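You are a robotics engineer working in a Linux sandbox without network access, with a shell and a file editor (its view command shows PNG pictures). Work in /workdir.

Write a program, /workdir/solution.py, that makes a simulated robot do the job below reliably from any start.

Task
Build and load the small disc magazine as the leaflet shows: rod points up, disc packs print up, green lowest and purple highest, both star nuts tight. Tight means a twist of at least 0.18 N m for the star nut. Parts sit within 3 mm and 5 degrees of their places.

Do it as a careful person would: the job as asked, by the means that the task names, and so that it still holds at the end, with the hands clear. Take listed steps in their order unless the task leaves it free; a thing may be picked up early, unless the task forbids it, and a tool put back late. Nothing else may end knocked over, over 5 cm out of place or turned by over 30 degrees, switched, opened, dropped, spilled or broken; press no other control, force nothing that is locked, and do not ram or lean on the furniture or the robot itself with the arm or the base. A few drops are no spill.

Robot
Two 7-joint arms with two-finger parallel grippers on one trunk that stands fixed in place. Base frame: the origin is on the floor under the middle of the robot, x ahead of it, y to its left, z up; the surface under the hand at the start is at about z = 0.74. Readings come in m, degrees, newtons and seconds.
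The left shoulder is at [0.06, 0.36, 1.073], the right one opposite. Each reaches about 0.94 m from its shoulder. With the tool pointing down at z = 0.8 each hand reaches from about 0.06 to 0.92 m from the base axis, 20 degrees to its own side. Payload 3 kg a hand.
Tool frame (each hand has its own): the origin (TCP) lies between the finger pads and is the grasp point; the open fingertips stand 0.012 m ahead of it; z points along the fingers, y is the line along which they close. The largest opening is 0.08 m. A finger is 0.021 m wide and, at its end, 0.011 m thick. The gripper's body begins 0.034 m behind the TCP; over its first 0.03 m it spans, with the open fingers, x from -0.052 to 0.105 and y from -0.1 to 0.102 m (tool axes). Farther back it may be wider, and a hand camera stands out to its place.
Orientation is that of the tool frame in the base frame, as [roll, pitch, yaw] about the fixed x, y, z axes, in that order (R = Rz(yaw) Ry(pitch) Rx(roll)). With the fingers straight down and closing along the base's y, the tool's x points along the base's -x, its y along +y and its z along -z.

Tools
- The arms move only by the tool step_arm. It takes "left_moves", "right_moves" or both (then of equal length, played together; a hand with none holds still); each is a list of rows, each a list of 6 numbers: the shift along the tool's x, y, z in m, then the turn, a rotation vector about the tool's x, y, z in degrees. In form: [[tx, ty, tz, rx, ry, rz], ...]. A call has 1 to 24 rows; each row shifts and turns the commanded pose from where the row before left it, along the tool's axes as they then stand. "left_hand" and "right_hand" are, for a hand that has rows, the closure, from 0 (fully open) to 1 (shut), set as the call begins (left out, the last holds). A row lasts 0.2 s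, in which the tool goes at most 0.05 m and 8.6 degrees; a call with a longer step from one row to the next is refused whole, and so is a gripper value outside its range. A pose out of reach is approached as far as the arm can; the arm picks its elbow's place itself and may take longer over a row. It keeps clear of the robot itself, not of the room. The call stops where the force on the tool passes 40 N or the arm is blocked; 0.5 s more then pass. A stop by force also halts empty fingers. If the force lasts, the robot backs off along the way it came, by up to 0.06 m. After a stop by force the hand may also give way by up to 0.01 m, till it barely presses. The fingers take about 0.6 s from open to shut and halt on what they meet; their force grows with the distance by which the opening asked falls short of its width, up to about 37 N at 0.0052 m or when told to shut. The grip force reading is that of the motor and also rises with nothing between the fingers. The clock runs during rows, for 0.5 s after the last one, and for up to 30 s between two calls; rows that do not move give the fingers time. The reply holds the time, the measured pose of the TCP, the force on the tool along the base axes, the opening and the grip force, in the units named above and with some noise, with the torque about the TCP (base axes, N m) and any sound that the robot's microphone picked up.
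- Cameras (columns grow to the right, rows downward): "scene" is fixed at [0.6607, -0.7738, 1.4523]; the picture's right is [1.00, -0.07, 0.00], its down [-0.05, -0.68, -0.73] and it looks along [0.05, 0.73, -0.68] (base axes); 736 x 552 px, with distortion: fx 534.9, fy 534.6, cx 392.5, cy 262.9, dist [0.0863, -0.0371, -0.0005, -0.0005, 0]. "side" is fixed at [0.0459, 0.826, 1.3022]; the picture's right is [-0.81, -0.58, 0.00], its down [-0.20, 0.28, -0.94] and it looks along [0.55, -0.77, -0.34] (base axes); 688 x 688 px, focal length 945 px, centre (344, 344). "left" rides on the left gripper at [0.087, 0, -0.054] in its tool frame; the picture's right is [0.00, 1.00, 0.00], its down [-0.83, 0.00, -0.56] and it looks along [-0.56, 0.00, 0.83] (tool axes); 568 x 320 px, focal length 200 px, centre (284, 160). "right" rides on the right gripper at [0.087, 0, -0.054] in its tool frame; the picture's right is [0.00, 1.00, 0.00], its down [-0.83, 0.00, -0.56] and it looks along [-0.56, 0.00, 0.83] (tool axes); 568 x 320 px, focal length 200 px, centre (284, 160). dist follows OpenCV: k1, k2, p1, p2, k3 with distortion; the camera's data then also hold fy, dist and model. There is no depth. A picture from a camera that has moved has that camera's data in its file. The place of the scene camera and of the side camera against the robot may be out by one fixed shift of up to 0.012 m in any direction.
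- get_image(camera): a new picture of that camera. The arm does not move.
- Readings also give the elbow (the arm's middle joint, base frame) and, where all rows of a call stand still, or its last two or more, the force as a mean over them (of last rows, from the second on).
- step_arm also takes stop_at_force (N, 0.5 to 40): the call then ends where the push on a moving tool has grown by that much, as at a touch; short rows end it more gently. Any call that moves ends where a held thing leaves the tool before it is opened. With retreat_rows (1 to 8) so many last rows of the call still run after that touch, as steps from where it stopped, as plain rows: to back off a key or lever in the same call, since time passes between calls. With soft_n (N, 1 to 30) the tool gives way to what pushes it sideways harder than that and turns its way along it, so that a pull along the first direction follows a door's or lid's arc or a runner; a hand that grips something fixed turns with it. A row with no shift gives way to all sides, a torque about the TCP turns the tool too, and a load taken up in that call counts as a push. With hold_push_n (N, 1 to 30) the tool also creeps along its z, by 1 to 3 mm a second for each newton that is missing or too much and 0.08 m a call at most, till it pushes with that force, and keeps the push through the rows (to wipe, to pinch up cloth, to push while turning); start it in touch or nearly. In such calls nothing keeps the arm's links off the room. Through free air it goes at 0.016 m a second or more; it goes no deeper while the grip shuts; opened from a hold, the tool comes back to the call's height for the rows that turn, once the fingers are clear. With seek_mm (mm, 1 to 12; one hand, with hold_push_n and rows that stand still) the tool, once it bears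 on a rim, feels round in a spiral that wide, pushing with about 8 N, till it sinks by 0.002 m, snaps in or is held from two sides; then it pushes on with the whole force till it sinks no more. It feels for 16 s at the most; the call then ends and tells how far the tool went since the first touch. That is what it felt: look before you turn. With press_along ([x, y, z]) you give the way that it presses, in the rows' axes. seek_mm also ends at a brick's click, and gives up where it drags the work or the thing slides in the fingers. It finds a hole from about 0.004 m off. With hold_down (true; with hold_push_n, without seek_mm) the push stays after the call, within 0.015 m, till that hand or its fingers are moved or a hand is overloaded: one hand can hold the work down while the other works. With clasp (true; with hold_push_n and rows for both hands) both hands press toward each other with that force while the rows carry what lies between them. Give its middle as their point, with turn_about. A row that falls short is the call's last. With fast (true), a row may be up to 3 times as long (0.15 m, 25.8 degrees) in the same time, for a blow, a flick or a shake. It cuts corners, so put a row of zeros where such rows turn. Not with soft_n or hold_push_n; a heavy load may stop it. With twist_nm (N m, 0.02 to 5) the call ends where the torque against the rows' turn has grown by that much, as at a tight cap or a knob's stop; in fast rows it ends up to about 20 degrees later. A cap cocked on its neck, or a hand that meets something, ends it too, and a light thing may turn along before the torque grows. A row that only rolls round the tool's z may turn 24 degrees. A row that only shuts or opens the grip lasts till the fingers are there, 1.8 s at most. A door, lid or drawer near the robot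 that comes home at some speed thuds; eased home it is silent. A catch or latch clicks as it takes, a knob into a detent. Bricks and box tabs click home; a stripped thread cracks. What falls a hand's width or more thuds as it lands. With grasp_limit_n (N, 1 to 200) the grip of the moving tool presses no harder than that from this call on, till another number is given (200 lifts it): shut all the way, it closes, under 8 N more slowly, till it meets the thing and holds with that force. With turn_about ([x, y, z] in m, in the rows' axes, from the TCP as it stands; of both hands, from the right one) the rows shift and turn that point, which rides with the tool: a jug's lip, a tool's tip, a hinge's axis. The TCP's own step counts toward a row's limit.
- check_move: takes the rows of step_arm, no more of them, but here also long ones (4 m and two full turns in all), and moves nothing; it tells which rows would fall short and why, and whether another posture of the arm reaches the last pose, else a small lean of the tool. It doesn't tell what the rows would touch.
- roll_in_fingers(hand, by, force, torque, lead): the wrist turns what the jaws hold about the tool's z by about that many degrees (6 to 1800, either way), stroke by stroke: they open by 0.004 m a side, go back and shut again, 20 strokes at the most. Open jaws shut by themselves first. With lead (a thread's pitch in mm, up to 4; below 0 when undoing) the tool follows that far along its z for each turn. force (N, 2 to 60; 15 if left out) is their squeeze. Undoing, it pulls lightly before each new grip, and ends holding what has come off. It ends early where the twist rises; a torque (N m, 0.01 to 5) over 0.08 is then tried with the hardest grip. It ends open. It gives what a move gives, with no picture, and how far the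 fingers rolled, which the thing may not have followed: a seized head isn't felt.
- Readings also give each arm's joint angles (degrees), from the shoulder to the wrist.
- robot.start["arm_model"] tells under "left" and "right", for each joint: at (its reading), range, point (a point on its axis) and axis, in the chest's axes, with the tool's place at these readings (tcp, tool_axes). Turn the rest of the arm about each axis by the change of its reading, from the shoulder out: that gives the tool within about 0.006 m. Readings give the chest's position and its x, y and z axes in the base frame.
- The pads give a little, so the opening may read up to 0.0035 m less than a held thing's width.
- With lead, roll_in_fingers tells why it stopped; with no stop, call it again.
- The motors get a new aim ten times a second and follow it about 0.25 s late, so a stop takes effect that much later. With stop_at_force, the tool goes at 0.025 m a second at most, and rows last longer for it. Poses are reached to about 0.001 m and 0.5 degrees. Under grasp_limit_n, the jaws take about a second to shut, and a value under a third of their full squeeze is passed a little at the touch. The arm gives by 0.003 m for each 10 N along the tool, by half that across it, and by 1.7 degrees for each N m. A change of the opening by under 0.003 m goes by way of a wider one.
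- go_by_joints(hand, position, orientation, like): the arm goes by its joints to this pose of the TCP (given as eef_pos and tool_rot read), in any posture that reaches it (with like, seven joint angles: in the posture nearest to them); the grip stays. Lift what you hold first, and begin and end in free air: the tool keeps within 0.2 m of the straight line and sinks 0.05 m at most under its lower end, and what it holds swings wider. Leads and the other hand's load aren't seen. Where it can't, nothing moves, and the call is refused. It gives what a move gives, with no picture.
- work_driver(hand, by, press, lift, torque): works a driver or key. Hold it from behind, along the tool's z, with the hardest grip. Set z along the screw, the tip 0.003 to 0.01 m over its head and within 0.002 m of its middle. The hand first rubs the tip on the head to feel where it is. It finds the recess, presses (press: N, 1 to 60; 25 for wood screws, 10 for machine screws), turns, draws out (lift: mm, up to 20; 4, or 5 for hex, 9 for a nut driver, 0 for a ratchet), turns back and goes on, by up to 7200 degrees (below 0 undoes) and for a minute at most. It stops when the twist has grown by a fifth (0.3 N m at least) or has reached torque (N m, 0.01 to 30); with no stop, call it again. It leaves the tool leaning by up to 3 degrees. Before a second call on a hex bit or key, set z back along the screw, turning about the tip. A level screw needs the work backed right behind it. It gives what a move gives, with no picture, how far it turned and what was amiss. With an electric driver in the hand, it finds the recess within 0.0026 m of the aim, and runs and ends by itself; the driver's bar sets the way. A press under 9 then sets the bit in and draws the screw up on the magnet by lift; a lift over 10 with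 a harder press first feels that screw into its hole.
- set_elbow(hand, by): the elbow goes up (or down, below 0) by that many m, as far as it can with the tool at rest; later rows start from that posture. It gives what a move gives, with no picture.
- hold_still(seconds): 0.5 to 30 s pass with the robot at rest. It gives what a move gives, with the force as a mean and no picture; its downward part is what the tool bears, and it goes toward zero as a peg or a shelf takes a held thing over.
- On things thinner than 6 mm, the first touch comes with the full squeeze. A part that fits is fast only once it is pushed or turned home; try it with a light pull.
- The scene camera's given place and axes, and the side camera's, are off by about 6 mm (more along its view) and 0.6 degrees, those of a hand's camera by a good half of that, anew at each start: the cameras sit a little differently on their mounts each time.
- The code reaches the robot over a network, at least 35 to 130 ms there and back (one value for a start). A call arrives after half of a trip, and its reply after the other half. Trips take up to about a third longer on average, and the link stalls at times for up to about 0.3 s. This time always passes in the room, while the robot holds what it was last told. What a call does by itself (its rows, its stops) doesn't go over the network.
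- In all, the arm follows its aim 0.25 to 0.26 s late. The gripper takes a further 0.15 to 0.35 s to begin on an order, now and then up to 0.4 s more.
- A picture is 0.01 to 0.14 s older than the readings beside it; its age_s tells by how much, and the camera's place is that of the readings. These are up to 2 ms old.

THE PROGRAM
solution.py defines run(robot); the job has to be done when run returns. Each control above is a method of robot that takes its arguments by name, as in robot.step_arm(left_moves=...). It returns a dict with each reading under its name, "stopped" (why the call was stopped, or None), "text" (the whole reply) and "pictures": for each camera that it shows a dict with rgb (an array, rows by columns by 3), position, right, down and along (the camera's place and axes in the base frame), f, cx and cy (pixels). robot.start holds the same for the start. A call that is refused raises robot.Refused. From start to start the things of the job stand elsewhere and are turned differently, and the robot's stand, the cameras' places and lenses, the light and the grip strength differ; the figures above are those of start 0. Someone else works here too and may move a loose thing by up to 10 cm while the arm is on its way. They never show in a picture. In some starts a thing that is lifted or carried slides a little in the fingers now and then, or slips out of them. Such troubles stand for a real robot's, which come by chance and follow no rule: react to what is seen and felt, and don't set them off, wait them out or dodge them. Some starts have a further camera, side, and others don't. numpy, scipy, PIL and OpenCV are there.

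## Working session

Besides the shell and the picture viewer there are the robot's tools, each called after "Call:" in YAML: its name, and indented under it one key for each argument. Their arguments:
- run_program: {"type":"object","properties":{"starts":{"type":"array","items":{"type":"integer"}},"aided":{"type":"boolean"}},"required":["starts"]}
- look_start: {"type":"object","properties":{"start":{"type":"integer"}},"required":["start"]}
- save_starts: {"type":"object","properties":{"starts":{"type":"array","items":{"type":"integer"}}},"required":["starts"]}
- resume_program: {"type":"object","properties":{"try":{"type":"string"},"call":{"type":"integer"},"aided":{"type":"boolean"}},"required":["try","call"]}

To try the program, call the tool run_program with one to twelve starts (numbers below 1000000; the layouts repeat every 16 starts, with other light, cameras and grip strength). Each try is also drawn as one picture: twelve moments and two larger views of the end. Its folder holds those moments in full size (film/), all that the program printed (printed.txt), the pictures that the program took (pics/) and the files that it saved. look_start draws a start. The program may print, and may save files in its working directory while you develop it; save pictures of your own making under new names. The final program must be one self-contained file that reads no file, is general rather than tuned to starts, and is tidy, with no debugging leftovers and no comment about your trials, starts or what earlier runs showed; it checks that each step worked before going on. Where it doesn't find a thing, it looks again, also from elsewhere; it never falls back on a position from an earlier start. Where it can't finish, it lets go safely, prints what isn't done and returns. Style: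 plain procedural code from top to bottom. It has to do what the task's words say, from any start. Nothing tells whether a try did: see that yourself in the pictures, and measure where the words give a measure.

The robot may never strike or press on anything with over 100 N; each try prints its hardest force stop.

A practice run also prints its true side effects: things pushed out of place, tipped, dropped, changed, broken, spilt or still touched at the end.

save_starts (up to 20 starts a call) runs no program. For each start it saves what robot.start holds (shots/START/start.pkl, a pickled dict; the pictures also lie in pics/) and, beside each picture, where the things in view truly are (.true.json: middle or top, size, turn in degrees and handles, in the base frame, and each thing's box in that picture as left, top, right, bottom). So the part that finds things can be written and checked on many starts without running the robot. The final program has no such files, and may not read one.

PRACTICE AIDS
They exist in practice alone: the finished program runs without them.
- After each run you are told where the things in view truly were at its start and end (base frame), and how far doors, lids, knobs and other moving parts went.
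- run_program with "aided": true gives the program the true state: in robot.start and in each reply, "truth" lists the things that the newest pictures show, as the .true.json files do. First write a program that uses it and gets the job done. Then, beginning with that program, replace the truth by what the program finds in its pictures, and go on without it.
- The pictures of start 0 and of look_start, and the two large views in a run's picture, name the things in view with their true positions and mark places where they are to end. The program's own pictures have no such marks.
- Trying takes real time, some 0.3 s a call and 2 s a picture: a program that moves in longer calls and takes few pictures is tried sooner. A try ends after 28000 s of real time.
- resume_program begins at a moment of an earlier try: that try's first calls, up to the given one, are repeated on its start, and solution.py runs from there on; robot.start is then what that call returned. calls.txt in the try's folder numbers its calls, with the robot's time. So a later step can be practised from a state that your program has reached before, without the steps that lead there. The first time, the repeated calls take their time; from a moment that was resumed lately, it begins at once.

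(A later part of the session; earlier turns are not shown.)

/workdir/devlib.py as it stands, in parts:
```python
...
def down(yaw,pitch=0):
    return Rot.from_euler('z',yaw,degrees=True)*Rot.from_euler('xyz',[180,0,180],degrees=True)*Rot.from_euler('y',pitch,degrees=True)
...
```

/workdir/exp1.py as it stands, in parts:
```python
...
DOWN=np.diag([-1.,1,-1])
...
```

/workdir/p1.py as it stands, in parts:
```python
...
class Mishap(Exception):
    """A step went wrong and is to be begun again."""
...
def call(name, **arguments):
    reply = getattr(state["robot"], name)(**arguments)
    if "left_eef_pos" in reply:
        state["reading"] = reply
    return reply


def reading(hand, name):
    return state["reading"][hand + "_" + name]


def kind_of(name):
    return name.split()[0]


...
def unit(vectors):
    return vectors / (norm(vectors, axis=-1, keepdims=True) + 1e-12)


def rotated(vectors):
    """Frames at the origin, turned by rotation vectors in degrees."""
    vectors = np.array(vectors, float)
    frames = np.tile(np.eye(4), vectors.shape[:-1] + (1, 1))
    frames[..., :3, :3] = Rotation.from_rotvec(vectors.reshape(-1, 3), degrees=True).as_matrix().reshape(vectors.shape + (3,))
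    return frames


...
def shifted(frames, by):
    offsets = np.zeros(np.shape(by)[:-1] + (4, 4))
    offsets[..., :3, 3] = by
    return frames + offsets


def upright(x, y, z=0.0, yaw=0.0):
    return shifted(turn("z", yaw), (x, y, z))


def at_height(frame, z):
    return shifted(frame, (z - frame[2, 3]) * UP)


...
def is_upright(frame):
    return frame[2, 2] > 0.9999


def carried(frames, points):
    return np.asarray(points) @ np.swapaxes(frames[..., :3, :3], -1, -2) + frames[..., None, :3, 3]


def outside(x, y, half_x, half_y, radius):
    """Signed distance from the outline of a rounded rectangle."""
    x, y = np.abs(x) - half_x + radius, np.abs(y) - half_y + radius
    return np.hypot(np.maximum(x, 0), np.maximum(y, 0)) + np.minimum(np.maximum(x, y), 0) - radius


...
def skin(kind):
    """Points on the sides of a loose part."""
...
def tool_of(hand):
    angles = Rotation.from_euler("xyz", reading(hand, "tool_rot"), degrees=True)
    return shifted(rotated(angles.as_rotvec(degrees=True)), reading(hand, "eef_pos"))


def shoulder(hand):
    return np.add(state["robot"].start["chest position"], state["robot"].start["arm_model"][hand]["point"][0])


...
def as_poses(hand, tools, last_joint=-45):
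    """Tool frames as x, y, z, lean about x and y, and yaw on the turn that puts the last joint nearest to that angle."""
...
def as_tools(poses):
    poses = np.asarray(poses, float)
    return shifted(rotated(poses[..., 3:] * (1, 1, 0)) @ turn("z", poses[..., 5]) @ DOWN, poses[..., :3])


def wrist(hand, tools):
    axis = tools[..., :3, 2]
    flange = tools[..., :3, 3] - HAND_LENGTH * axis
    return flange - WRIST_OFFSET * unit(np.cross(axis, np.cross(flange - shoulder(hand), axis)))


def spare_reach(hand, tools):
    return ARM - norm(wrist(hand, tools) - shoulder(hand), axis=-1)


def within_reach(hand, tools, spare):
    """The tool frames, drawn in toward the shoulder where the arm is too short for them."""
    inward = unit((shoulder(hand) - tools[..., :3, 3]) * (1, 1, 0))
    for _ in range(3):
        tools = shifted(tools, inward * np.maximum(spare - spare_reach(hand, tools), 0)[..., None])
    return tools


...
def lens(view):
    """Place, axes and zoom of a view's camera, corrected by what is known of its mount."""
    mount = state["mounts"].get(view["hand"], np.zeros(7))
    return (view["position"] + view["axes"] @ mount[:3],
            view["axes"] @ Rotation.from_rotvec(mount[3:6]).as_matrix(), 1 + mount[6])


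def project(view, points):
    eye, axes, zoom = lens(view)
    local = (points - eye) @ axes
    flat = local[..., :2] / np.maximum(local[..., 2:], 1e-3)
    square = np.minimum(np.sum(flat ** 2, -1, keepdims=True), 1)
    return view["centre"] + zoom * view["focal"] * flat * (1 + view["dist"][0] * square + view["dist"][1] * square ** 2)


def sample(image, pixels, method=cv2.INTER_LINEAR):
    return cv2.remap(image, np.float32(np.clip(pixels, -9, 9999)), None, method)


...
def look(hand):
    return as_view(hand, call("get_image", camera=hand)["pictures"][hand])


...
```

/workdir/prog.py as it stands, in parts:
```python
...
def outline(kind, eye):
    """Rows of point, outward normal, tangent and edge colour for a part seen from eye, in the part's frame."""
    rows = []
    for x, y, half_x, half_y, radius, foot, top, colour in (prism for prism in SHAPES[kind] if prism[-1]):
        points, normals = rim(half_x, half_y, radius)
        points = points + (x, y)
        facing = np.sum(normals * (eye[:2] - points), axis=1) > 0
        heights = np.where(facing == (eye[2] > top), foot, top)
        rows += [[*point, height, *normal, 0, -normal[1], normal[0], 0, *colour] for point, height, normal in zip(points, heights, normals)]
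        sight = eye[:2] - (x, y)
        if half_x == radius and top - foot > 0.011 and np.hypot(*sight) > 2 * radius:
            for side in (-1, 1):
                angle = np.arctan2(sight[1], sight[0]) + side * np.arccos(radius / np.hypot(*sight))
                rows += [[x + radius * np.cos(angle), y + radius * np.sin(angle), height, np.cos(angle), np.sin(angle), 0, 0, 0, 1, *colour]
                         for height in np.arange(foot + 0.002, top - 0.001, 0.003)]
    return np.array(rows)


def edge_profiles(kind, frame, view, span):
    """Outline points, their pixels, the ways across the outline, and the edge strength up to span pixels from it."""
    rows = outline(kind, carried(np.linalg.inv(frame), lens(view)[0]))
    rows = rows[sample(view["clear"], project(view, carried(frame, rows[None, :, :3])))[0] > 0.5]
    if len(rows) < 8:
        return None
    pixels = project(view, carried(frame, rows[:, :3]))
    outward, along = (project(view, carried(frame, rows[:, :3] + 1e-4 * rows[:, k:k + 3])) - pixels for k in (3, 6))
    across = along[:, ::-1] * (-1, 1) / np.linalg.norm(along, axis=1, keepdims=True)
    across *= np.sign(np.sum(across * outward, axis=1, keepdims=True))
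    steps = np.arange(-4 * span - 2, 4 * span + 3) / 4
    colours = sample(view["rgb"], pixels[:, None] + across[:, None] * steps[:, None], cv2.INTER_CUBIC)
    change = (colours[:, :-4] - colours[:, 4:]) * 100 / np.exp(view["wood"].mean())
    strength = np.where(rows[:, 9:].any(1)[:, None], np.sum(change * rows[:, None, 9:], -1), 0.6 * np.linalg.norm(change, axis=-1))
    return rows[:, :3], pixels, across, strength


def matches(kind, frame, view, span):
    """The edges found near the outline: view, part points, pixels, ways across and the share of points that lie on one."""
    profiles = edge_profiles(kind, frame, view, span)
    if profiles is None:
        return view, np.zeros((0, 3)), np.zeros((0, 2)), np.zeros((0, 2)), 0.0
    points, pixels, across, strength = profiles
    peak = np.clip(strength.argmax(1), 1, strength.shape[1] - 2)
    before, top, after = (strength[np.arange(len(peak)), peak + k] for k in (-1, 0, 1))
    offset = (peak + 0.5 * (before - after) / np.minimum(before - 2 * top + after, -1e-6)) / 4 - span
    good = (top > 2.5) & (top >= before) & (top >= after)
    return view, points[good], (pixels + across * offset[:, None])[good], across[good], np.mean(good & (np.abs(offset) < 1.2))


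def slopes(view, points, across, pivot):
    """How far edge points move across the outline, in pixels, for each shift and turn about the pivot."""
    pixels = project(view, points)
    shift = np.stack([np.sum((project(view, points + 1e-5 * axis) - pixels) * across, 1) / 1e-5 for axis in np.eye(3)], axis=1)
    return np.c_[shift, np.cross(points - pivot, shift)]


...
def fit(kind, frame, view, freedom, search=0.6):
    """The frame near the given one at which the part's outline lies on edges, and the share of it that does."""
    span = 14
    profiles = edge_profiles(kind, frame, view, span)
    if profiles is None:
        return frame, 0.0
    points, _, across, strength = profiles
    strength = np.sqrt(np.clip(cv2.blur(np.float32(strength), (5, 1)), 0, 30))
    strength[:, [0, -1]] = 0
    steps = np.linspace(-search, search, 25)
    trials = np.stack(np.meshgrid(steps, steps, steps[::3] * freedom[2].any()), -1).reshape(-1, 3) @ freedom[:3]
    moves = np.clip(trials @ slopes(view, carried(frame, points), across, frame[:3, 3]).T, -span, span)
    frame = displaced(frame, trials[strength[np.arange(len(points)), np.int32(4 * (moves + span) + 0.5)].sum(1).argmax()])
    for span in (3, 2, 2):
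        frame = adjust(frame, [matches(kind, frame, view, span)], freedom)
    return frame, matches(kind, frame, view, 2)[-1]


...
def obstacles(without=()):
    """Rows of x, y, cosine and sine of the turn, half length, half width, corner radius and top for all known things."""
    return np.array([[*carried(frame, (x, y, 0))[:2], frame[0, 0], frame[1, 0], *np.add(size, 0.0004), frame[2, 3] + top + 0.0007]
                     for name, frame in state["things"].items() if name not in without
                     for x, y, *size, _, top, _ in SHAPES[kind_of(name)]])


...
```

View /workdir/v/a.png

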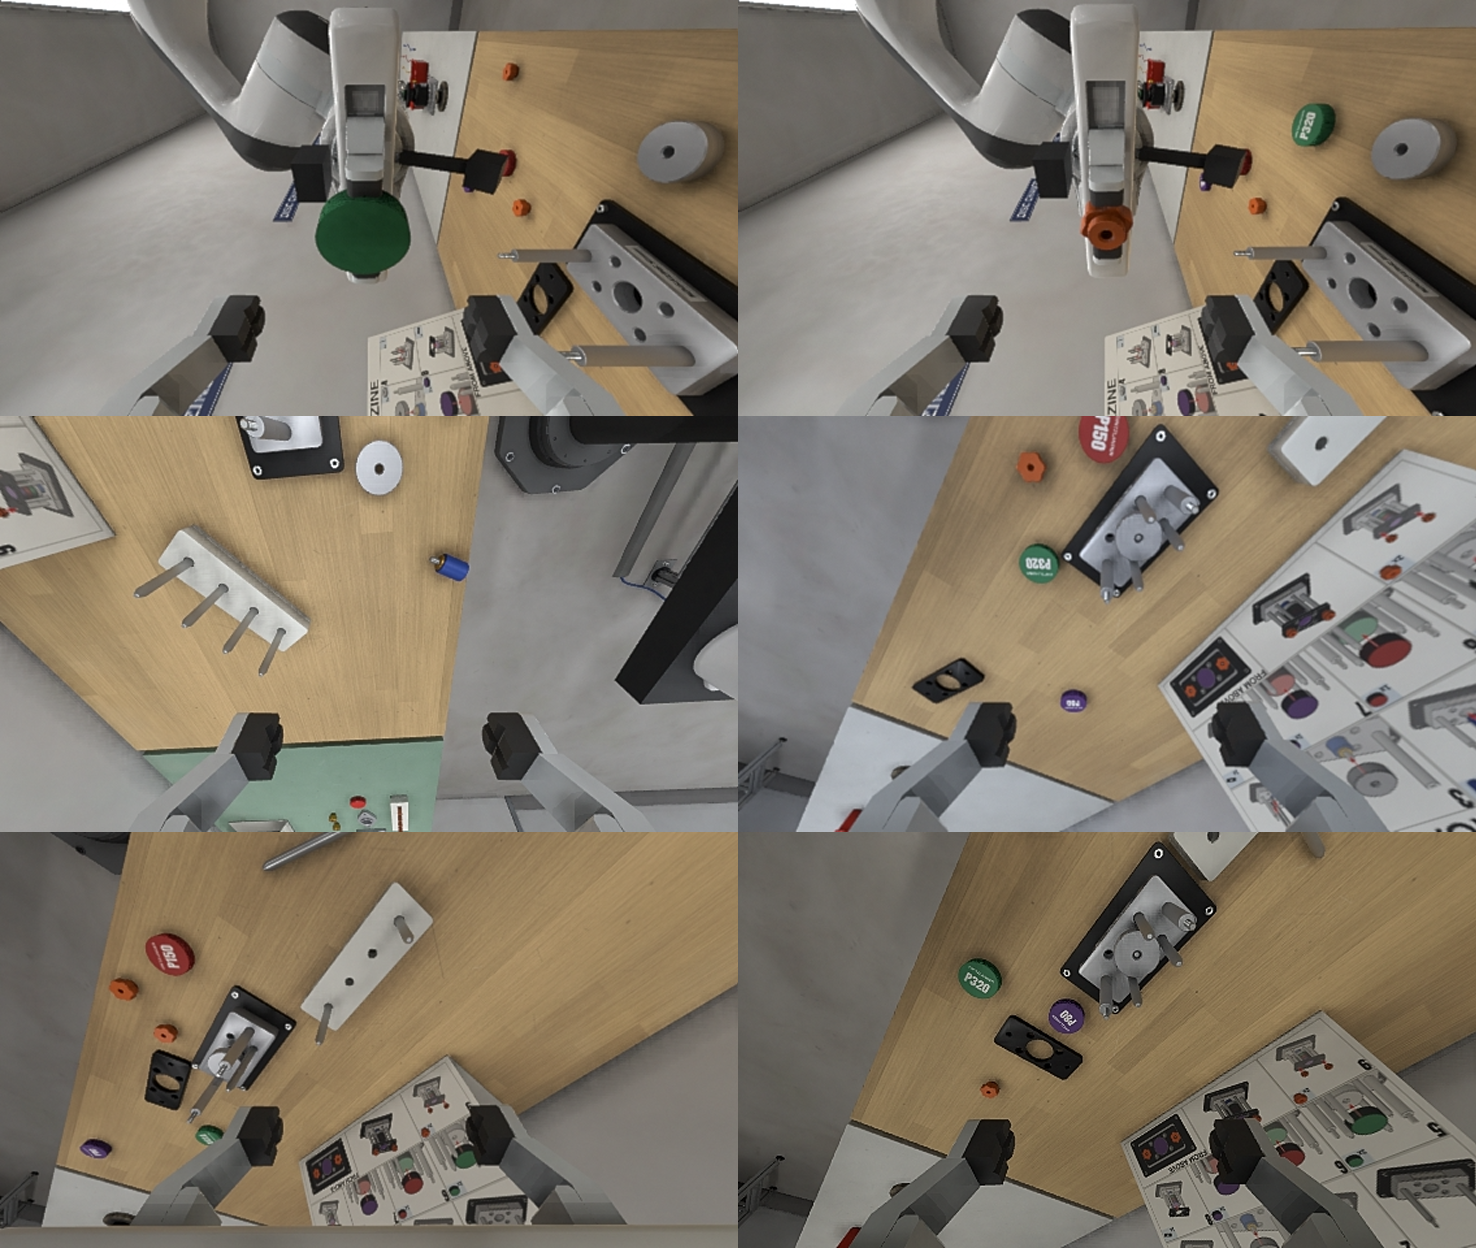

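```bash
cd /workdir && cat > p2.py <<'EOF'


# ---------------------------------------------------------------- the room that known things take up

def obstacles(without=()):
    """Rows of x, y, cosine and sine of the turn, half length, half width, corner radius and top for all known things."""
    rows = []
    for name, frame in state["things"].items():
        if name not in without and is_upright(frame):
            rows += [[*carried(frame, [(x, y, 0)])[0, :2], *frame[:2, 0], *np.add(size, 0.0004), frame[2, 3] + top + 0.0007]
                     for x, y, *size, _, top, _ in SHAPES[kind_of(name)]]
        elif name not in without:
            rows += [[x, y, 1, 0, 0.004, 0.004, 0.004, z + 0.003] for x, y, z in carried(frame, skin(kind_of(name)))]
    return np.array(rows)


def offsets(points, prisms):
    """How far each point (columns) is beside each prism (rows), and how far above its top."""
    x, y, cos, sin, half_x, half_y, radius, top = prisms.T[:, :, None]
    x, y = points[:, 0] - x, points[:, 1] - y
    return outside(cos * x + sin * y, cos * y - sin * x, half_x, half_y, radius), points[:, 2] - top


def distances(points, prisms):
    side, above = offsets(points, prisms)
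    return np.where((side > 0) & (above > 0), np.hypot(side, above), np.maximum(side, above))


def stands_on_table(frame):
    return is_upright(frame) and frame[2, 3] < TABLE + 0.001


# ---------------------------------------------------------------- fitting a part's outline to pictures

def outline(prisms, eye):
    """Rows of point, outward normal, tangent and edge colour for a part seen from eye, in the part's frame."""
    rows = []
    for x, y, half_x, half_y, radius, foot, top, colour in prisms:
        points, normals = rim(half_x, half_y, radius)
        points = points + (x, y)
        facing = np.sum(normals * (eye[:2] - points), axis=1) > 0
        for height, side, seen in ((foot, -1, eye[2] < foot < top), (top, 1, eye[2] > top)):
            rows += [[*point, height, *normal * seen, side * (not seen), -normal[1], normal[0], 0, *colour]
                     for point, normal in zip(points[facing != seen], normals[facing != seen]) if foot < top or eye[2] > top]
        sight = eye[:2] - (x, y)
        if half_x == radius and top - foot > 0.011 and np.hypot(*sight) > 2 * radius:
            for side in (-1, 1):
                angle = np.arctan2(sight[1], sight[0]) + side * np.arccos(radius / np.hypot(*sight))
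                rows += [[x + radius * np.cos(angle), y + radius * np.sin(angle), height, np.cos(angle), np.sin(angle), 0, 0, 0, 1, *colour]
                         for height in np.arange(foot + 0.002, top - 0.001, 0.003)]
    return np.array(rows).reshape(-1, 12)


def seen_outline(name, frame, view):
    """The rows of a part's outline that a view shows. Off the bare table its edges may have any colour, and may be hidden."""
    eye, prisms = lens(view)[0], SHAPES[kind_of(name)]
    local_eye = carried(inv(frame), [eye])[0]
    if stands_on_table(frame):
        rows = outline([prism for prism in prisms if prism[-1]], local_eye)
    else:
        rows = outline([(*prism[:-1], ANY) for prism in prisms], local_eye)
        for step in (0.002, 0.005, 0.01, 0.02, 0.035):
            ahead = rows[:, :3] + step * unit(local_eye - rows[:, :3])
            hidden = distances(carried(frame, ahead), obstacles([name])).min(0) < -0.001
            for _, _, half_x, half_y, radius, foot, top, _ in prisms:
                hidden |= (outside(*ahead.T[:2], half_x, half_y, radius) < -0.001) & (ahead[:, 2] > foot) & (ahead[:, 2] < top)
            rows = rows[~hidden]
    return rows[sample(view["clear"], project(view, carried(frame, rows[None, :, :3])))[0] > 0.5] if len(rows) else rows


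def edge_profiles(name, frame, view, span):
    """Outline points, their pixels, the ways across the outline, and the edge strength up to span pixels from it."""
    rows = seen_outline(name, frame, view)
    if len(rows) < 8:
        return None
    pixels = project(view, carried(frame, rows[:, :3]))
    outward, along = (project(view, carried(frame, rows[:, :3] + 1e-4 * rows[:, k:k + 3])) - pixels for k in (3, 6))
    across = unit(along[:, ::-1] * (-1, 1))
    across *= np.sign(np.sum(across * outward, axis=1, keepdims=True))
    steps = np.arange(-4 * span - 2, 4 * span + 3) / 4
    colours = sample(view["rgb"], pixels[:, None] + across[:, None] * steps[:, None], cv2.INTER_CUBIC)
    change = (colours[:, :-4] - colours[:, 4:]) * 100 / np.exp(view["wood"].mean())
    strength = np.where(rows[:, 9:].any(1)[:, None], np.sum(change * rows[:, None, 9:], -1), 0.6 * norm(change, axis=-1))
    return rows[:, :3], pixels, across, strength


def matches(name, frame, view, span):
    """The edges found near the outline: view, part points, pixels, ways across and the share of points that lie on one."""
    profiles = edge_profiles(name, frame, view, span)
    if profiles is None:
        return view, np.zeros((0, 3)), np.zeros((0, 2)), np.zeros((0, 2)), 0.0
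    points, pixels, across, strength = profiles
    peak = np.clip(strength.argmax(1), 1, strength.shape[1] - 2)
    before, top, after = (strength[np.arange(len(peak)), peak + k] for k in (-1, 0, 1))
    offset = (peak + 0.5 * (before - after) / np.minimum(before - 2 * top + after, -1e-6)) / 4 - span
    good = (top > 2.5) & (top >= before) & (top >= after)
    return view, points[good], (pixels + across * offset[:, None])[good], across[good], np.mean(good & (np.abs(offset) < 1.2))


def slopes(view, points, across, pivot):
    """How far edge points move across the outline, in pixels, for each shift and turn about the pivot."""
    pixels = project(view, points)
    shift = np.stack([np.sum((project(view, points + 1e-5 * axis) - pixels) * across, 1) / 1e-5 for axis in np.eye(3)], axis=1)
    return np.c_[shift, np.cross(points - pivot, shift)]


def displaced(frames, twists):
    """Frames shifted, and turned about their origins, by twists in metres and radians."""
    moved = rotated(np.degrees(twists[..., 3:])) @ shifted(frames, -frames[..., :3, 3])
    return shifted(moved, frames[..., :3, 3] + twists[..., :3])


def adjust(frame, sights, freedom, hands=()):
    """Moves the frame along the twists in freedom, and the camera mounts of the given hands, onto the matched edges."""
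    spread = np.array([0.005] * 3 + [0.008] * 3 + [0.003])
    for _ in range(5):
        design, misses = [], []
        for view, points, found, across, _ in sights:
            points = carried(frame, points)
            pixels = project(view, points)
            eye, axes, _ = lens(view)
            seen = slopes(view, points, across, eye)
            mount = np.c_[-seen[:, :3] @ axes, -seen[:, 3:] @ axes, np.sum((pixels - view["centre"]) * across, 1)] * spread
            design.append(np.hstack([slopes(view, points, across, frame[:3, 3]) @ freedom.T]
                                    + [mount * (view["hand"] == hand) for hand in hands]))
            misses.append(np.sum((found - pixels) * across, 1))
        design, misses = np.vstack(design), np.concatenate(misses)
        if not len(misses):
            break
        weighted = design.T / (0.25 + misses ** 2 * min(1, 0.25 / np.median(misses ** 2 + 1e-6)))
        so_far = np.concatenate([np.zeros(len(freedom))] + [state["mounts"][hand] / spread for hand in hands])
        step = np.linalg.solve(weighted @ design + np.eye(len(so_far)), weighted @ misses - so_far)
        frame = displaced(frame, step[:len(freedom)] @ freedom)
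        for hand, change in zip(hands, step[len(freedom):].reshape(-1, 7)):
            state["mounts"][hand] += change * spread
    return frame


def is_round(name):
    return kind_of(name) not in ("base", "block", "ring")


def level_freedom(name, frame):
    """The ways in which a part can move without changing its height or tilt, as twists of a likely size."""
    return np.diag([0.01, 0.01, 0, 0, 0, 0.0 if is_round(name) and is_upright(frame) else 0.1])[[0, 1, 5]]


def fit(name, frame, view, search=0.6):
    """The frame near the given one at which the part's outline lies on edges, and the share of it that does."""
    span, freedom = 14, level_freedom(name, frame)
    profiles = edge_profiles(name, frame, view, span)
    if profiles is None:
        return frame, 0.0
    points, _, across, strength = profiles
    strength = np.sqrt(np.clip(cv2.blur(np.float32(strength), (5, 1)), 0, 30))
    strength[:, [0, -1]] = 0
    steps = np.linspace(-search, search, 25)
    trials = np.stack(np.meshgrid(steps, steps, steps[::3] * freedom[2].any()), -1).reshape(-1, 3) @ freedom
    moves = np.clip(trials @ slopes(view, carried(frame, points), across, frame[:3, 3]).T, -span, span)
    frame = displaced(frame, trials[strength[np.arange(len(points)), np.int32(4 * (moves + span) + 0.5)].sum(1).argmax()])
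    for span in (3, 2, 2):
        frame = adjust(frame, [matches(name, frame, view, span)], freedom)
    return frame, matches(name, frame, view, 2)[-1]
EOF
cat > p3.py <<'EOF'


# ---------------------------------------------------------------- the room that a hand takes up

GAP = 0.004


def ball_box(low, high, radius):
    """Balls (x, y, z, radius) that line the inside of a box."""
    ranges = [np.linspace(a + radius, b - radius, int((b - a - 2 * radius) / (1.4 * radius)) + 2) for a, b in zip(low, high)]
    grid = np.stack(np.meshgrid(*ranges), -1).reshape(-1, 3)
    grid = grid[((grid == grid.min(0)) | (grid == grid.max(0))).any(1)]
    return np.c_[grid, np.full(len(grid), radius)]


BODY = np.vstack([ball_box((-0.031, -0.1, -0.075), (0.031, 0.102, -0.034), 0.007),
                  ball_box((-0.052, -0.016, -0.09), (-0.03, 0.016, -0.045), 0.006),
                  ball_box((0.075, -0.0135, -0.085), (0.11, 0.0135, -0.048), 0.006),
                  np.linspace((0.03, 0, -0.095, 0.007), (0.085, 0, -0.064, 0.007), 8),
                  [(0, side * 0.054, -0.08, 0.0555) for side in (-1, 1)], [(0, side * 0.04, -0.148, 0.04) for side in (-1, 1)],
                  [(0, 0, -0.078, 0.042), (0, 0, -0.112, 0.061)], np.linspace((0, 0, -0.15, 0.048), (0, 0, -0.24, 0.055), 4)])
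FINGER = np.array([(x, out, z, 0.003) for x in np.linspace(-0.0075, 0.0075, 4) for z in np.linspace(0.009, -0.034, 9)
                   for out in (0.003, 0.009 + 0.33 * (0.009 - z))])


def arm_balls(hand, tool, width):
    """Balls that fill the fingers, then the hand, the wrist and the forearm."""
    finger = FINGER + (0, width / 2, 0, 0)
    balls = np.vstack([finger, finger * (1, -1, 1, 1), BODY])
    balls[:, :3] = carried(tool, balls[:, :3])
    joint = wrist(hand, tool)
    forearm = unit(unit(joint - shoulder(hand)) - 0.27 * UP)
    inward = HANDS[hand] * unit(np.cross(tool[:3, 2], forearm))
    return np.vstack([balls, [*(joint + tool[:3, 3] - HAND_LENGTH * tool[:3, 2]) / 2, 0.055]]
                     + [[*joint + out * inward, 0.058] for out in (-0.005, 0.04, 0.08)]
                     + [[*joint + out * inward - back * forearm, radius]
                        for out, back, radius in ((0.075, 0.06, 0.04), (0.075, 0.12, 0.04), (0.06, 0.18, 0.04), (0.01, 0.24, 0.06))])


def leaflet_gap(balls):
    x, y, z, radius = balls.T
    return 0.85 * (np.interp(y, MAP_Y[0], state["far edge"]) - x) + 0.5 * (z - TABLE) - radius - 0.005


def room(hand, tool, width, prisms):
    """The least distance of the arm from the table, the things on it and the leaflet."""
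    balls = arm_balls(hand, tool, width)
    lowest = balls[:, 2] - balls[:, 3]
    near = balls[lowest < prisms[:, -1].max() + 0.02]
    things = distances(near, prisms) - near[:, 3]
    return min(things.min(initial=0.02), leaflet_gap(balls).min(), lowest[2 * len(FINGER):].min() - TABLE - 0.004)


def lift_needed(balls, prisms, margin=0.015):
    """How far balls have to rise to pass over the things, the leaflet and the table."""
    side, above = offsets(balls, prisms)
    wanted = balls[:, 3] + margin
    over = np.where(side < wanted, np.sqrt(np.maximum(wanted ** 2 - np.maximum(side, 0) ** 2, 0)) - above, 0)
    return max(over.max(), 2 * (margin - leaflet_gap(balls).min()), TABLE + 0.035 - (balls[:, 2] - balls[:, 3]).min())


# ---------------------------------------------------------------- moving

TRAVEL_HEIGHT = 0.93


def pose_of(hand):
    return as_poses(hand, tool_of(hand), reading(hand, "joint angles")[6])


def check_hold():
    held = state["held"]
    if held and reading(held["hand"], "width") < held["width"] - 0.003:
        state["missing"][held["name"]] = (tool_of(held["hand"]) @ held["frame"])[:3, 3]
        state["held"] = None
        raise Mishap("The %s slipped out of the fingers." % held["name"])


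def spaced(way, step, angle):
    """The way of poses in even steps of at most that length and angle."""
    change = np.diff(way, axis=0)
    effort = np.maximum(norm(change[:, :3], axis=1) / step, (norm(change[:, 3:5], axis=1) + np.abs(change[:, 5])) / angle)
    effort = np.r_[0, np.cumsum(effort + 1e-9)]
    marks = np.linspace(0, effort[-1], int(effort[-1]) + 2)
    return np.column_stack([np.interp(marks, effort, column) for column in way.T])


def line(hand, goal):
    """Poses along a line from the tool to the goal, bent inward where that would be out of reach."""
    way = np.linspace(pose_of(hand), as_poses(hand, goal), 60)
    spare = min(0.02, *spare_reach(hand, as_tools(way[[0, -1]]))) - 0.002
    way[1:-1, :3] = within_reach(hand, as_tools(way[1:-1]), spare)[:, :3, 3]
    return way


def follow(hand, way, step, rest=2, **options):
    """Moves the tool along a way of poses. True if it touched something while feeling for it."""
    tools = as_tools(spaced(way, step, min(8, 300 * step)))
    steps = inv(tools[:-1]) @ tools[1:]
    rows = np.c_[steps[:, :3, 3], Rotation.from_matrix(steps[:, :3, :3]).as_rotvec(degrees=True)].tolist() + [STILL] * rest
    for first in range(0, len(rows), 24):
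        stopped = call("step_arm", **{hand + "_moves": rows[first:first + 24]}, **options)["stopped"]
        check_hold()
        if stopped and "stop_at_force" not in options:
            raise Mishap("The %s arm was stopped: %s" % (hand, stopped))
        if stopped:
            return True
    return False


def move(hand, goal, step=0.04, rest=2, **options):
    return follow(hand, line(hand, goal), step, rest, **options)


def feel_to(hand, goal, force, step=0.005):
    """Moves the tool gently to the goal, or till it touches something. True if it touched."""
    return move(hand, goal, step, 0, stop_at_force=force)


def settle(hand, tool, point=(0, 0, 0), tolerance=0.0003):
    """Works off the error that a move leaves, so that a point riding with the tool is where that frame would put it."""
    for gain in (1, 0.7, 0.7, 0.7, 0.7):
        now = pose_of(hand)
        error = as_poses(hand, tool) - now
        if np.abs(error[3:]).max() < 0.45:
            error = np.r_[(carried(tool, [point]) - carried(tool_of(hand), [point]))[0], 0, 0, 0]
            if np.hypot(*error[:2]) < tolerance and abs(error[2]) < 0.0012:
                return
        if norm(error[:3]) > 0.015:
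            raise Mishap("The %s arm fell short of its aim." % hand)
        if follow(hand, np.array([now, now + gain * error]), 0.04, stop_at_force=8):
            return


def set_jaws(hand, width):
    call("step_arm", **{hand + "_moves": [STILL], hand + "_hand": float(np.clip(1 - width / OPEN, 0, 1))})


def rise(hand, z=TRAVEL_HEIGHT):
    """Lifts the tool straight up, slowly at first."""
    if tool_of(hand)[2, 3] < z - 0.02:
        move(hand, shifted(tool_of(hand), 0.02 * UP), 0.007, 0)
        move(hand, within_reach(hand, at_height(tool_of(hand), z), 0), 0.025, 0)


def park(hand):
    goal = upright(0.5, 0.42 * HANDS[hand], 1.05) @ DOWN
    if norm((tool_of(hand) - goal)[:3, 3]) > 0.03:
        rise(hand)
        move(hand, goal, rest=0)


def make_way(hand, goal):
    """Parks the other hand if it is near the goal of this one, or near the middle."""
    other = OTHER[hand]
    if HANDS[other] * (tool_of(other) - goal)[1, 3] < 0.45 or HANDS[other] * tool_of(other)[1, 3] < 0.25:
        park(other)


def look_from(hand, goal):
    """Goes over everything on the table to a pose high above it, opens the fingers and takes a picture."""
    rise(hand, min(goal[2, 3], TRAVEL_HEIGHT))
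    make_way(hand, goal)
    move(hand, within_reach(hand, goal, 0.005), **{hand + "_hand": 0.0})
    return look(hand)


def carry(goal):
    """Carries the held part to the goal of the tool or over it, no higher than it takes to clear everything."""
    held, prisms = state["held"], obstacles()
    hand, points = held["hand"], skin(kind_of(held["name"]))
    way = spaced(line(hand, goal), 0.008, 3)
    part_balls = np.pad(carried(as_tools(way) @ held["frame"], points), ((0, 0), (0, 0), (0, 1)), constant_values=0.001)
    heights = way[:, 2] + [lift_needed(np.vstack([arm_balls(hand, tool, held["width"]), balls]), prisms)
                           for tool, balls in zip(as_tools(way), part_balls)]
    heights = cv2.dilate(heights[None], np.ones((1, 7), np.uint8))[0]
    way[:, 2] = np.minimum(np.maximum.accumulate(heights), np.maximum.accumulate(heights[::-1])[::-1])
    rise(hand, way[0, 2])
    make_way(hand, goal)
    follow(hand, np.vstack([pose_of(hand), way]), 0.02)


def approach(hand, tool, width, prisms, height):
    """Comes down from above to that height over a tool frame, feeling its way where the hand has little room."""
    lift = height
    while tool[2, 3] + lift < tool_of(hand)[2, 3] - 0.01 and room(hand, shifted(tool, lift * UP), width, prisms) < 0.012:
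        lift += 0.01
    move(hand, shifted(tool, lift * UP), 0.02)
    if lift > height:
        settle(hand, shifted(tool, lift * UP), tolerance=0.0008)
        if feel_to(hand, at_height(tool_of(hand), tool[2, 3] + height), 4):
            raise Mishap("The %s hand met something on its way down." % hand)
EOF
```

```text
(no output)
```

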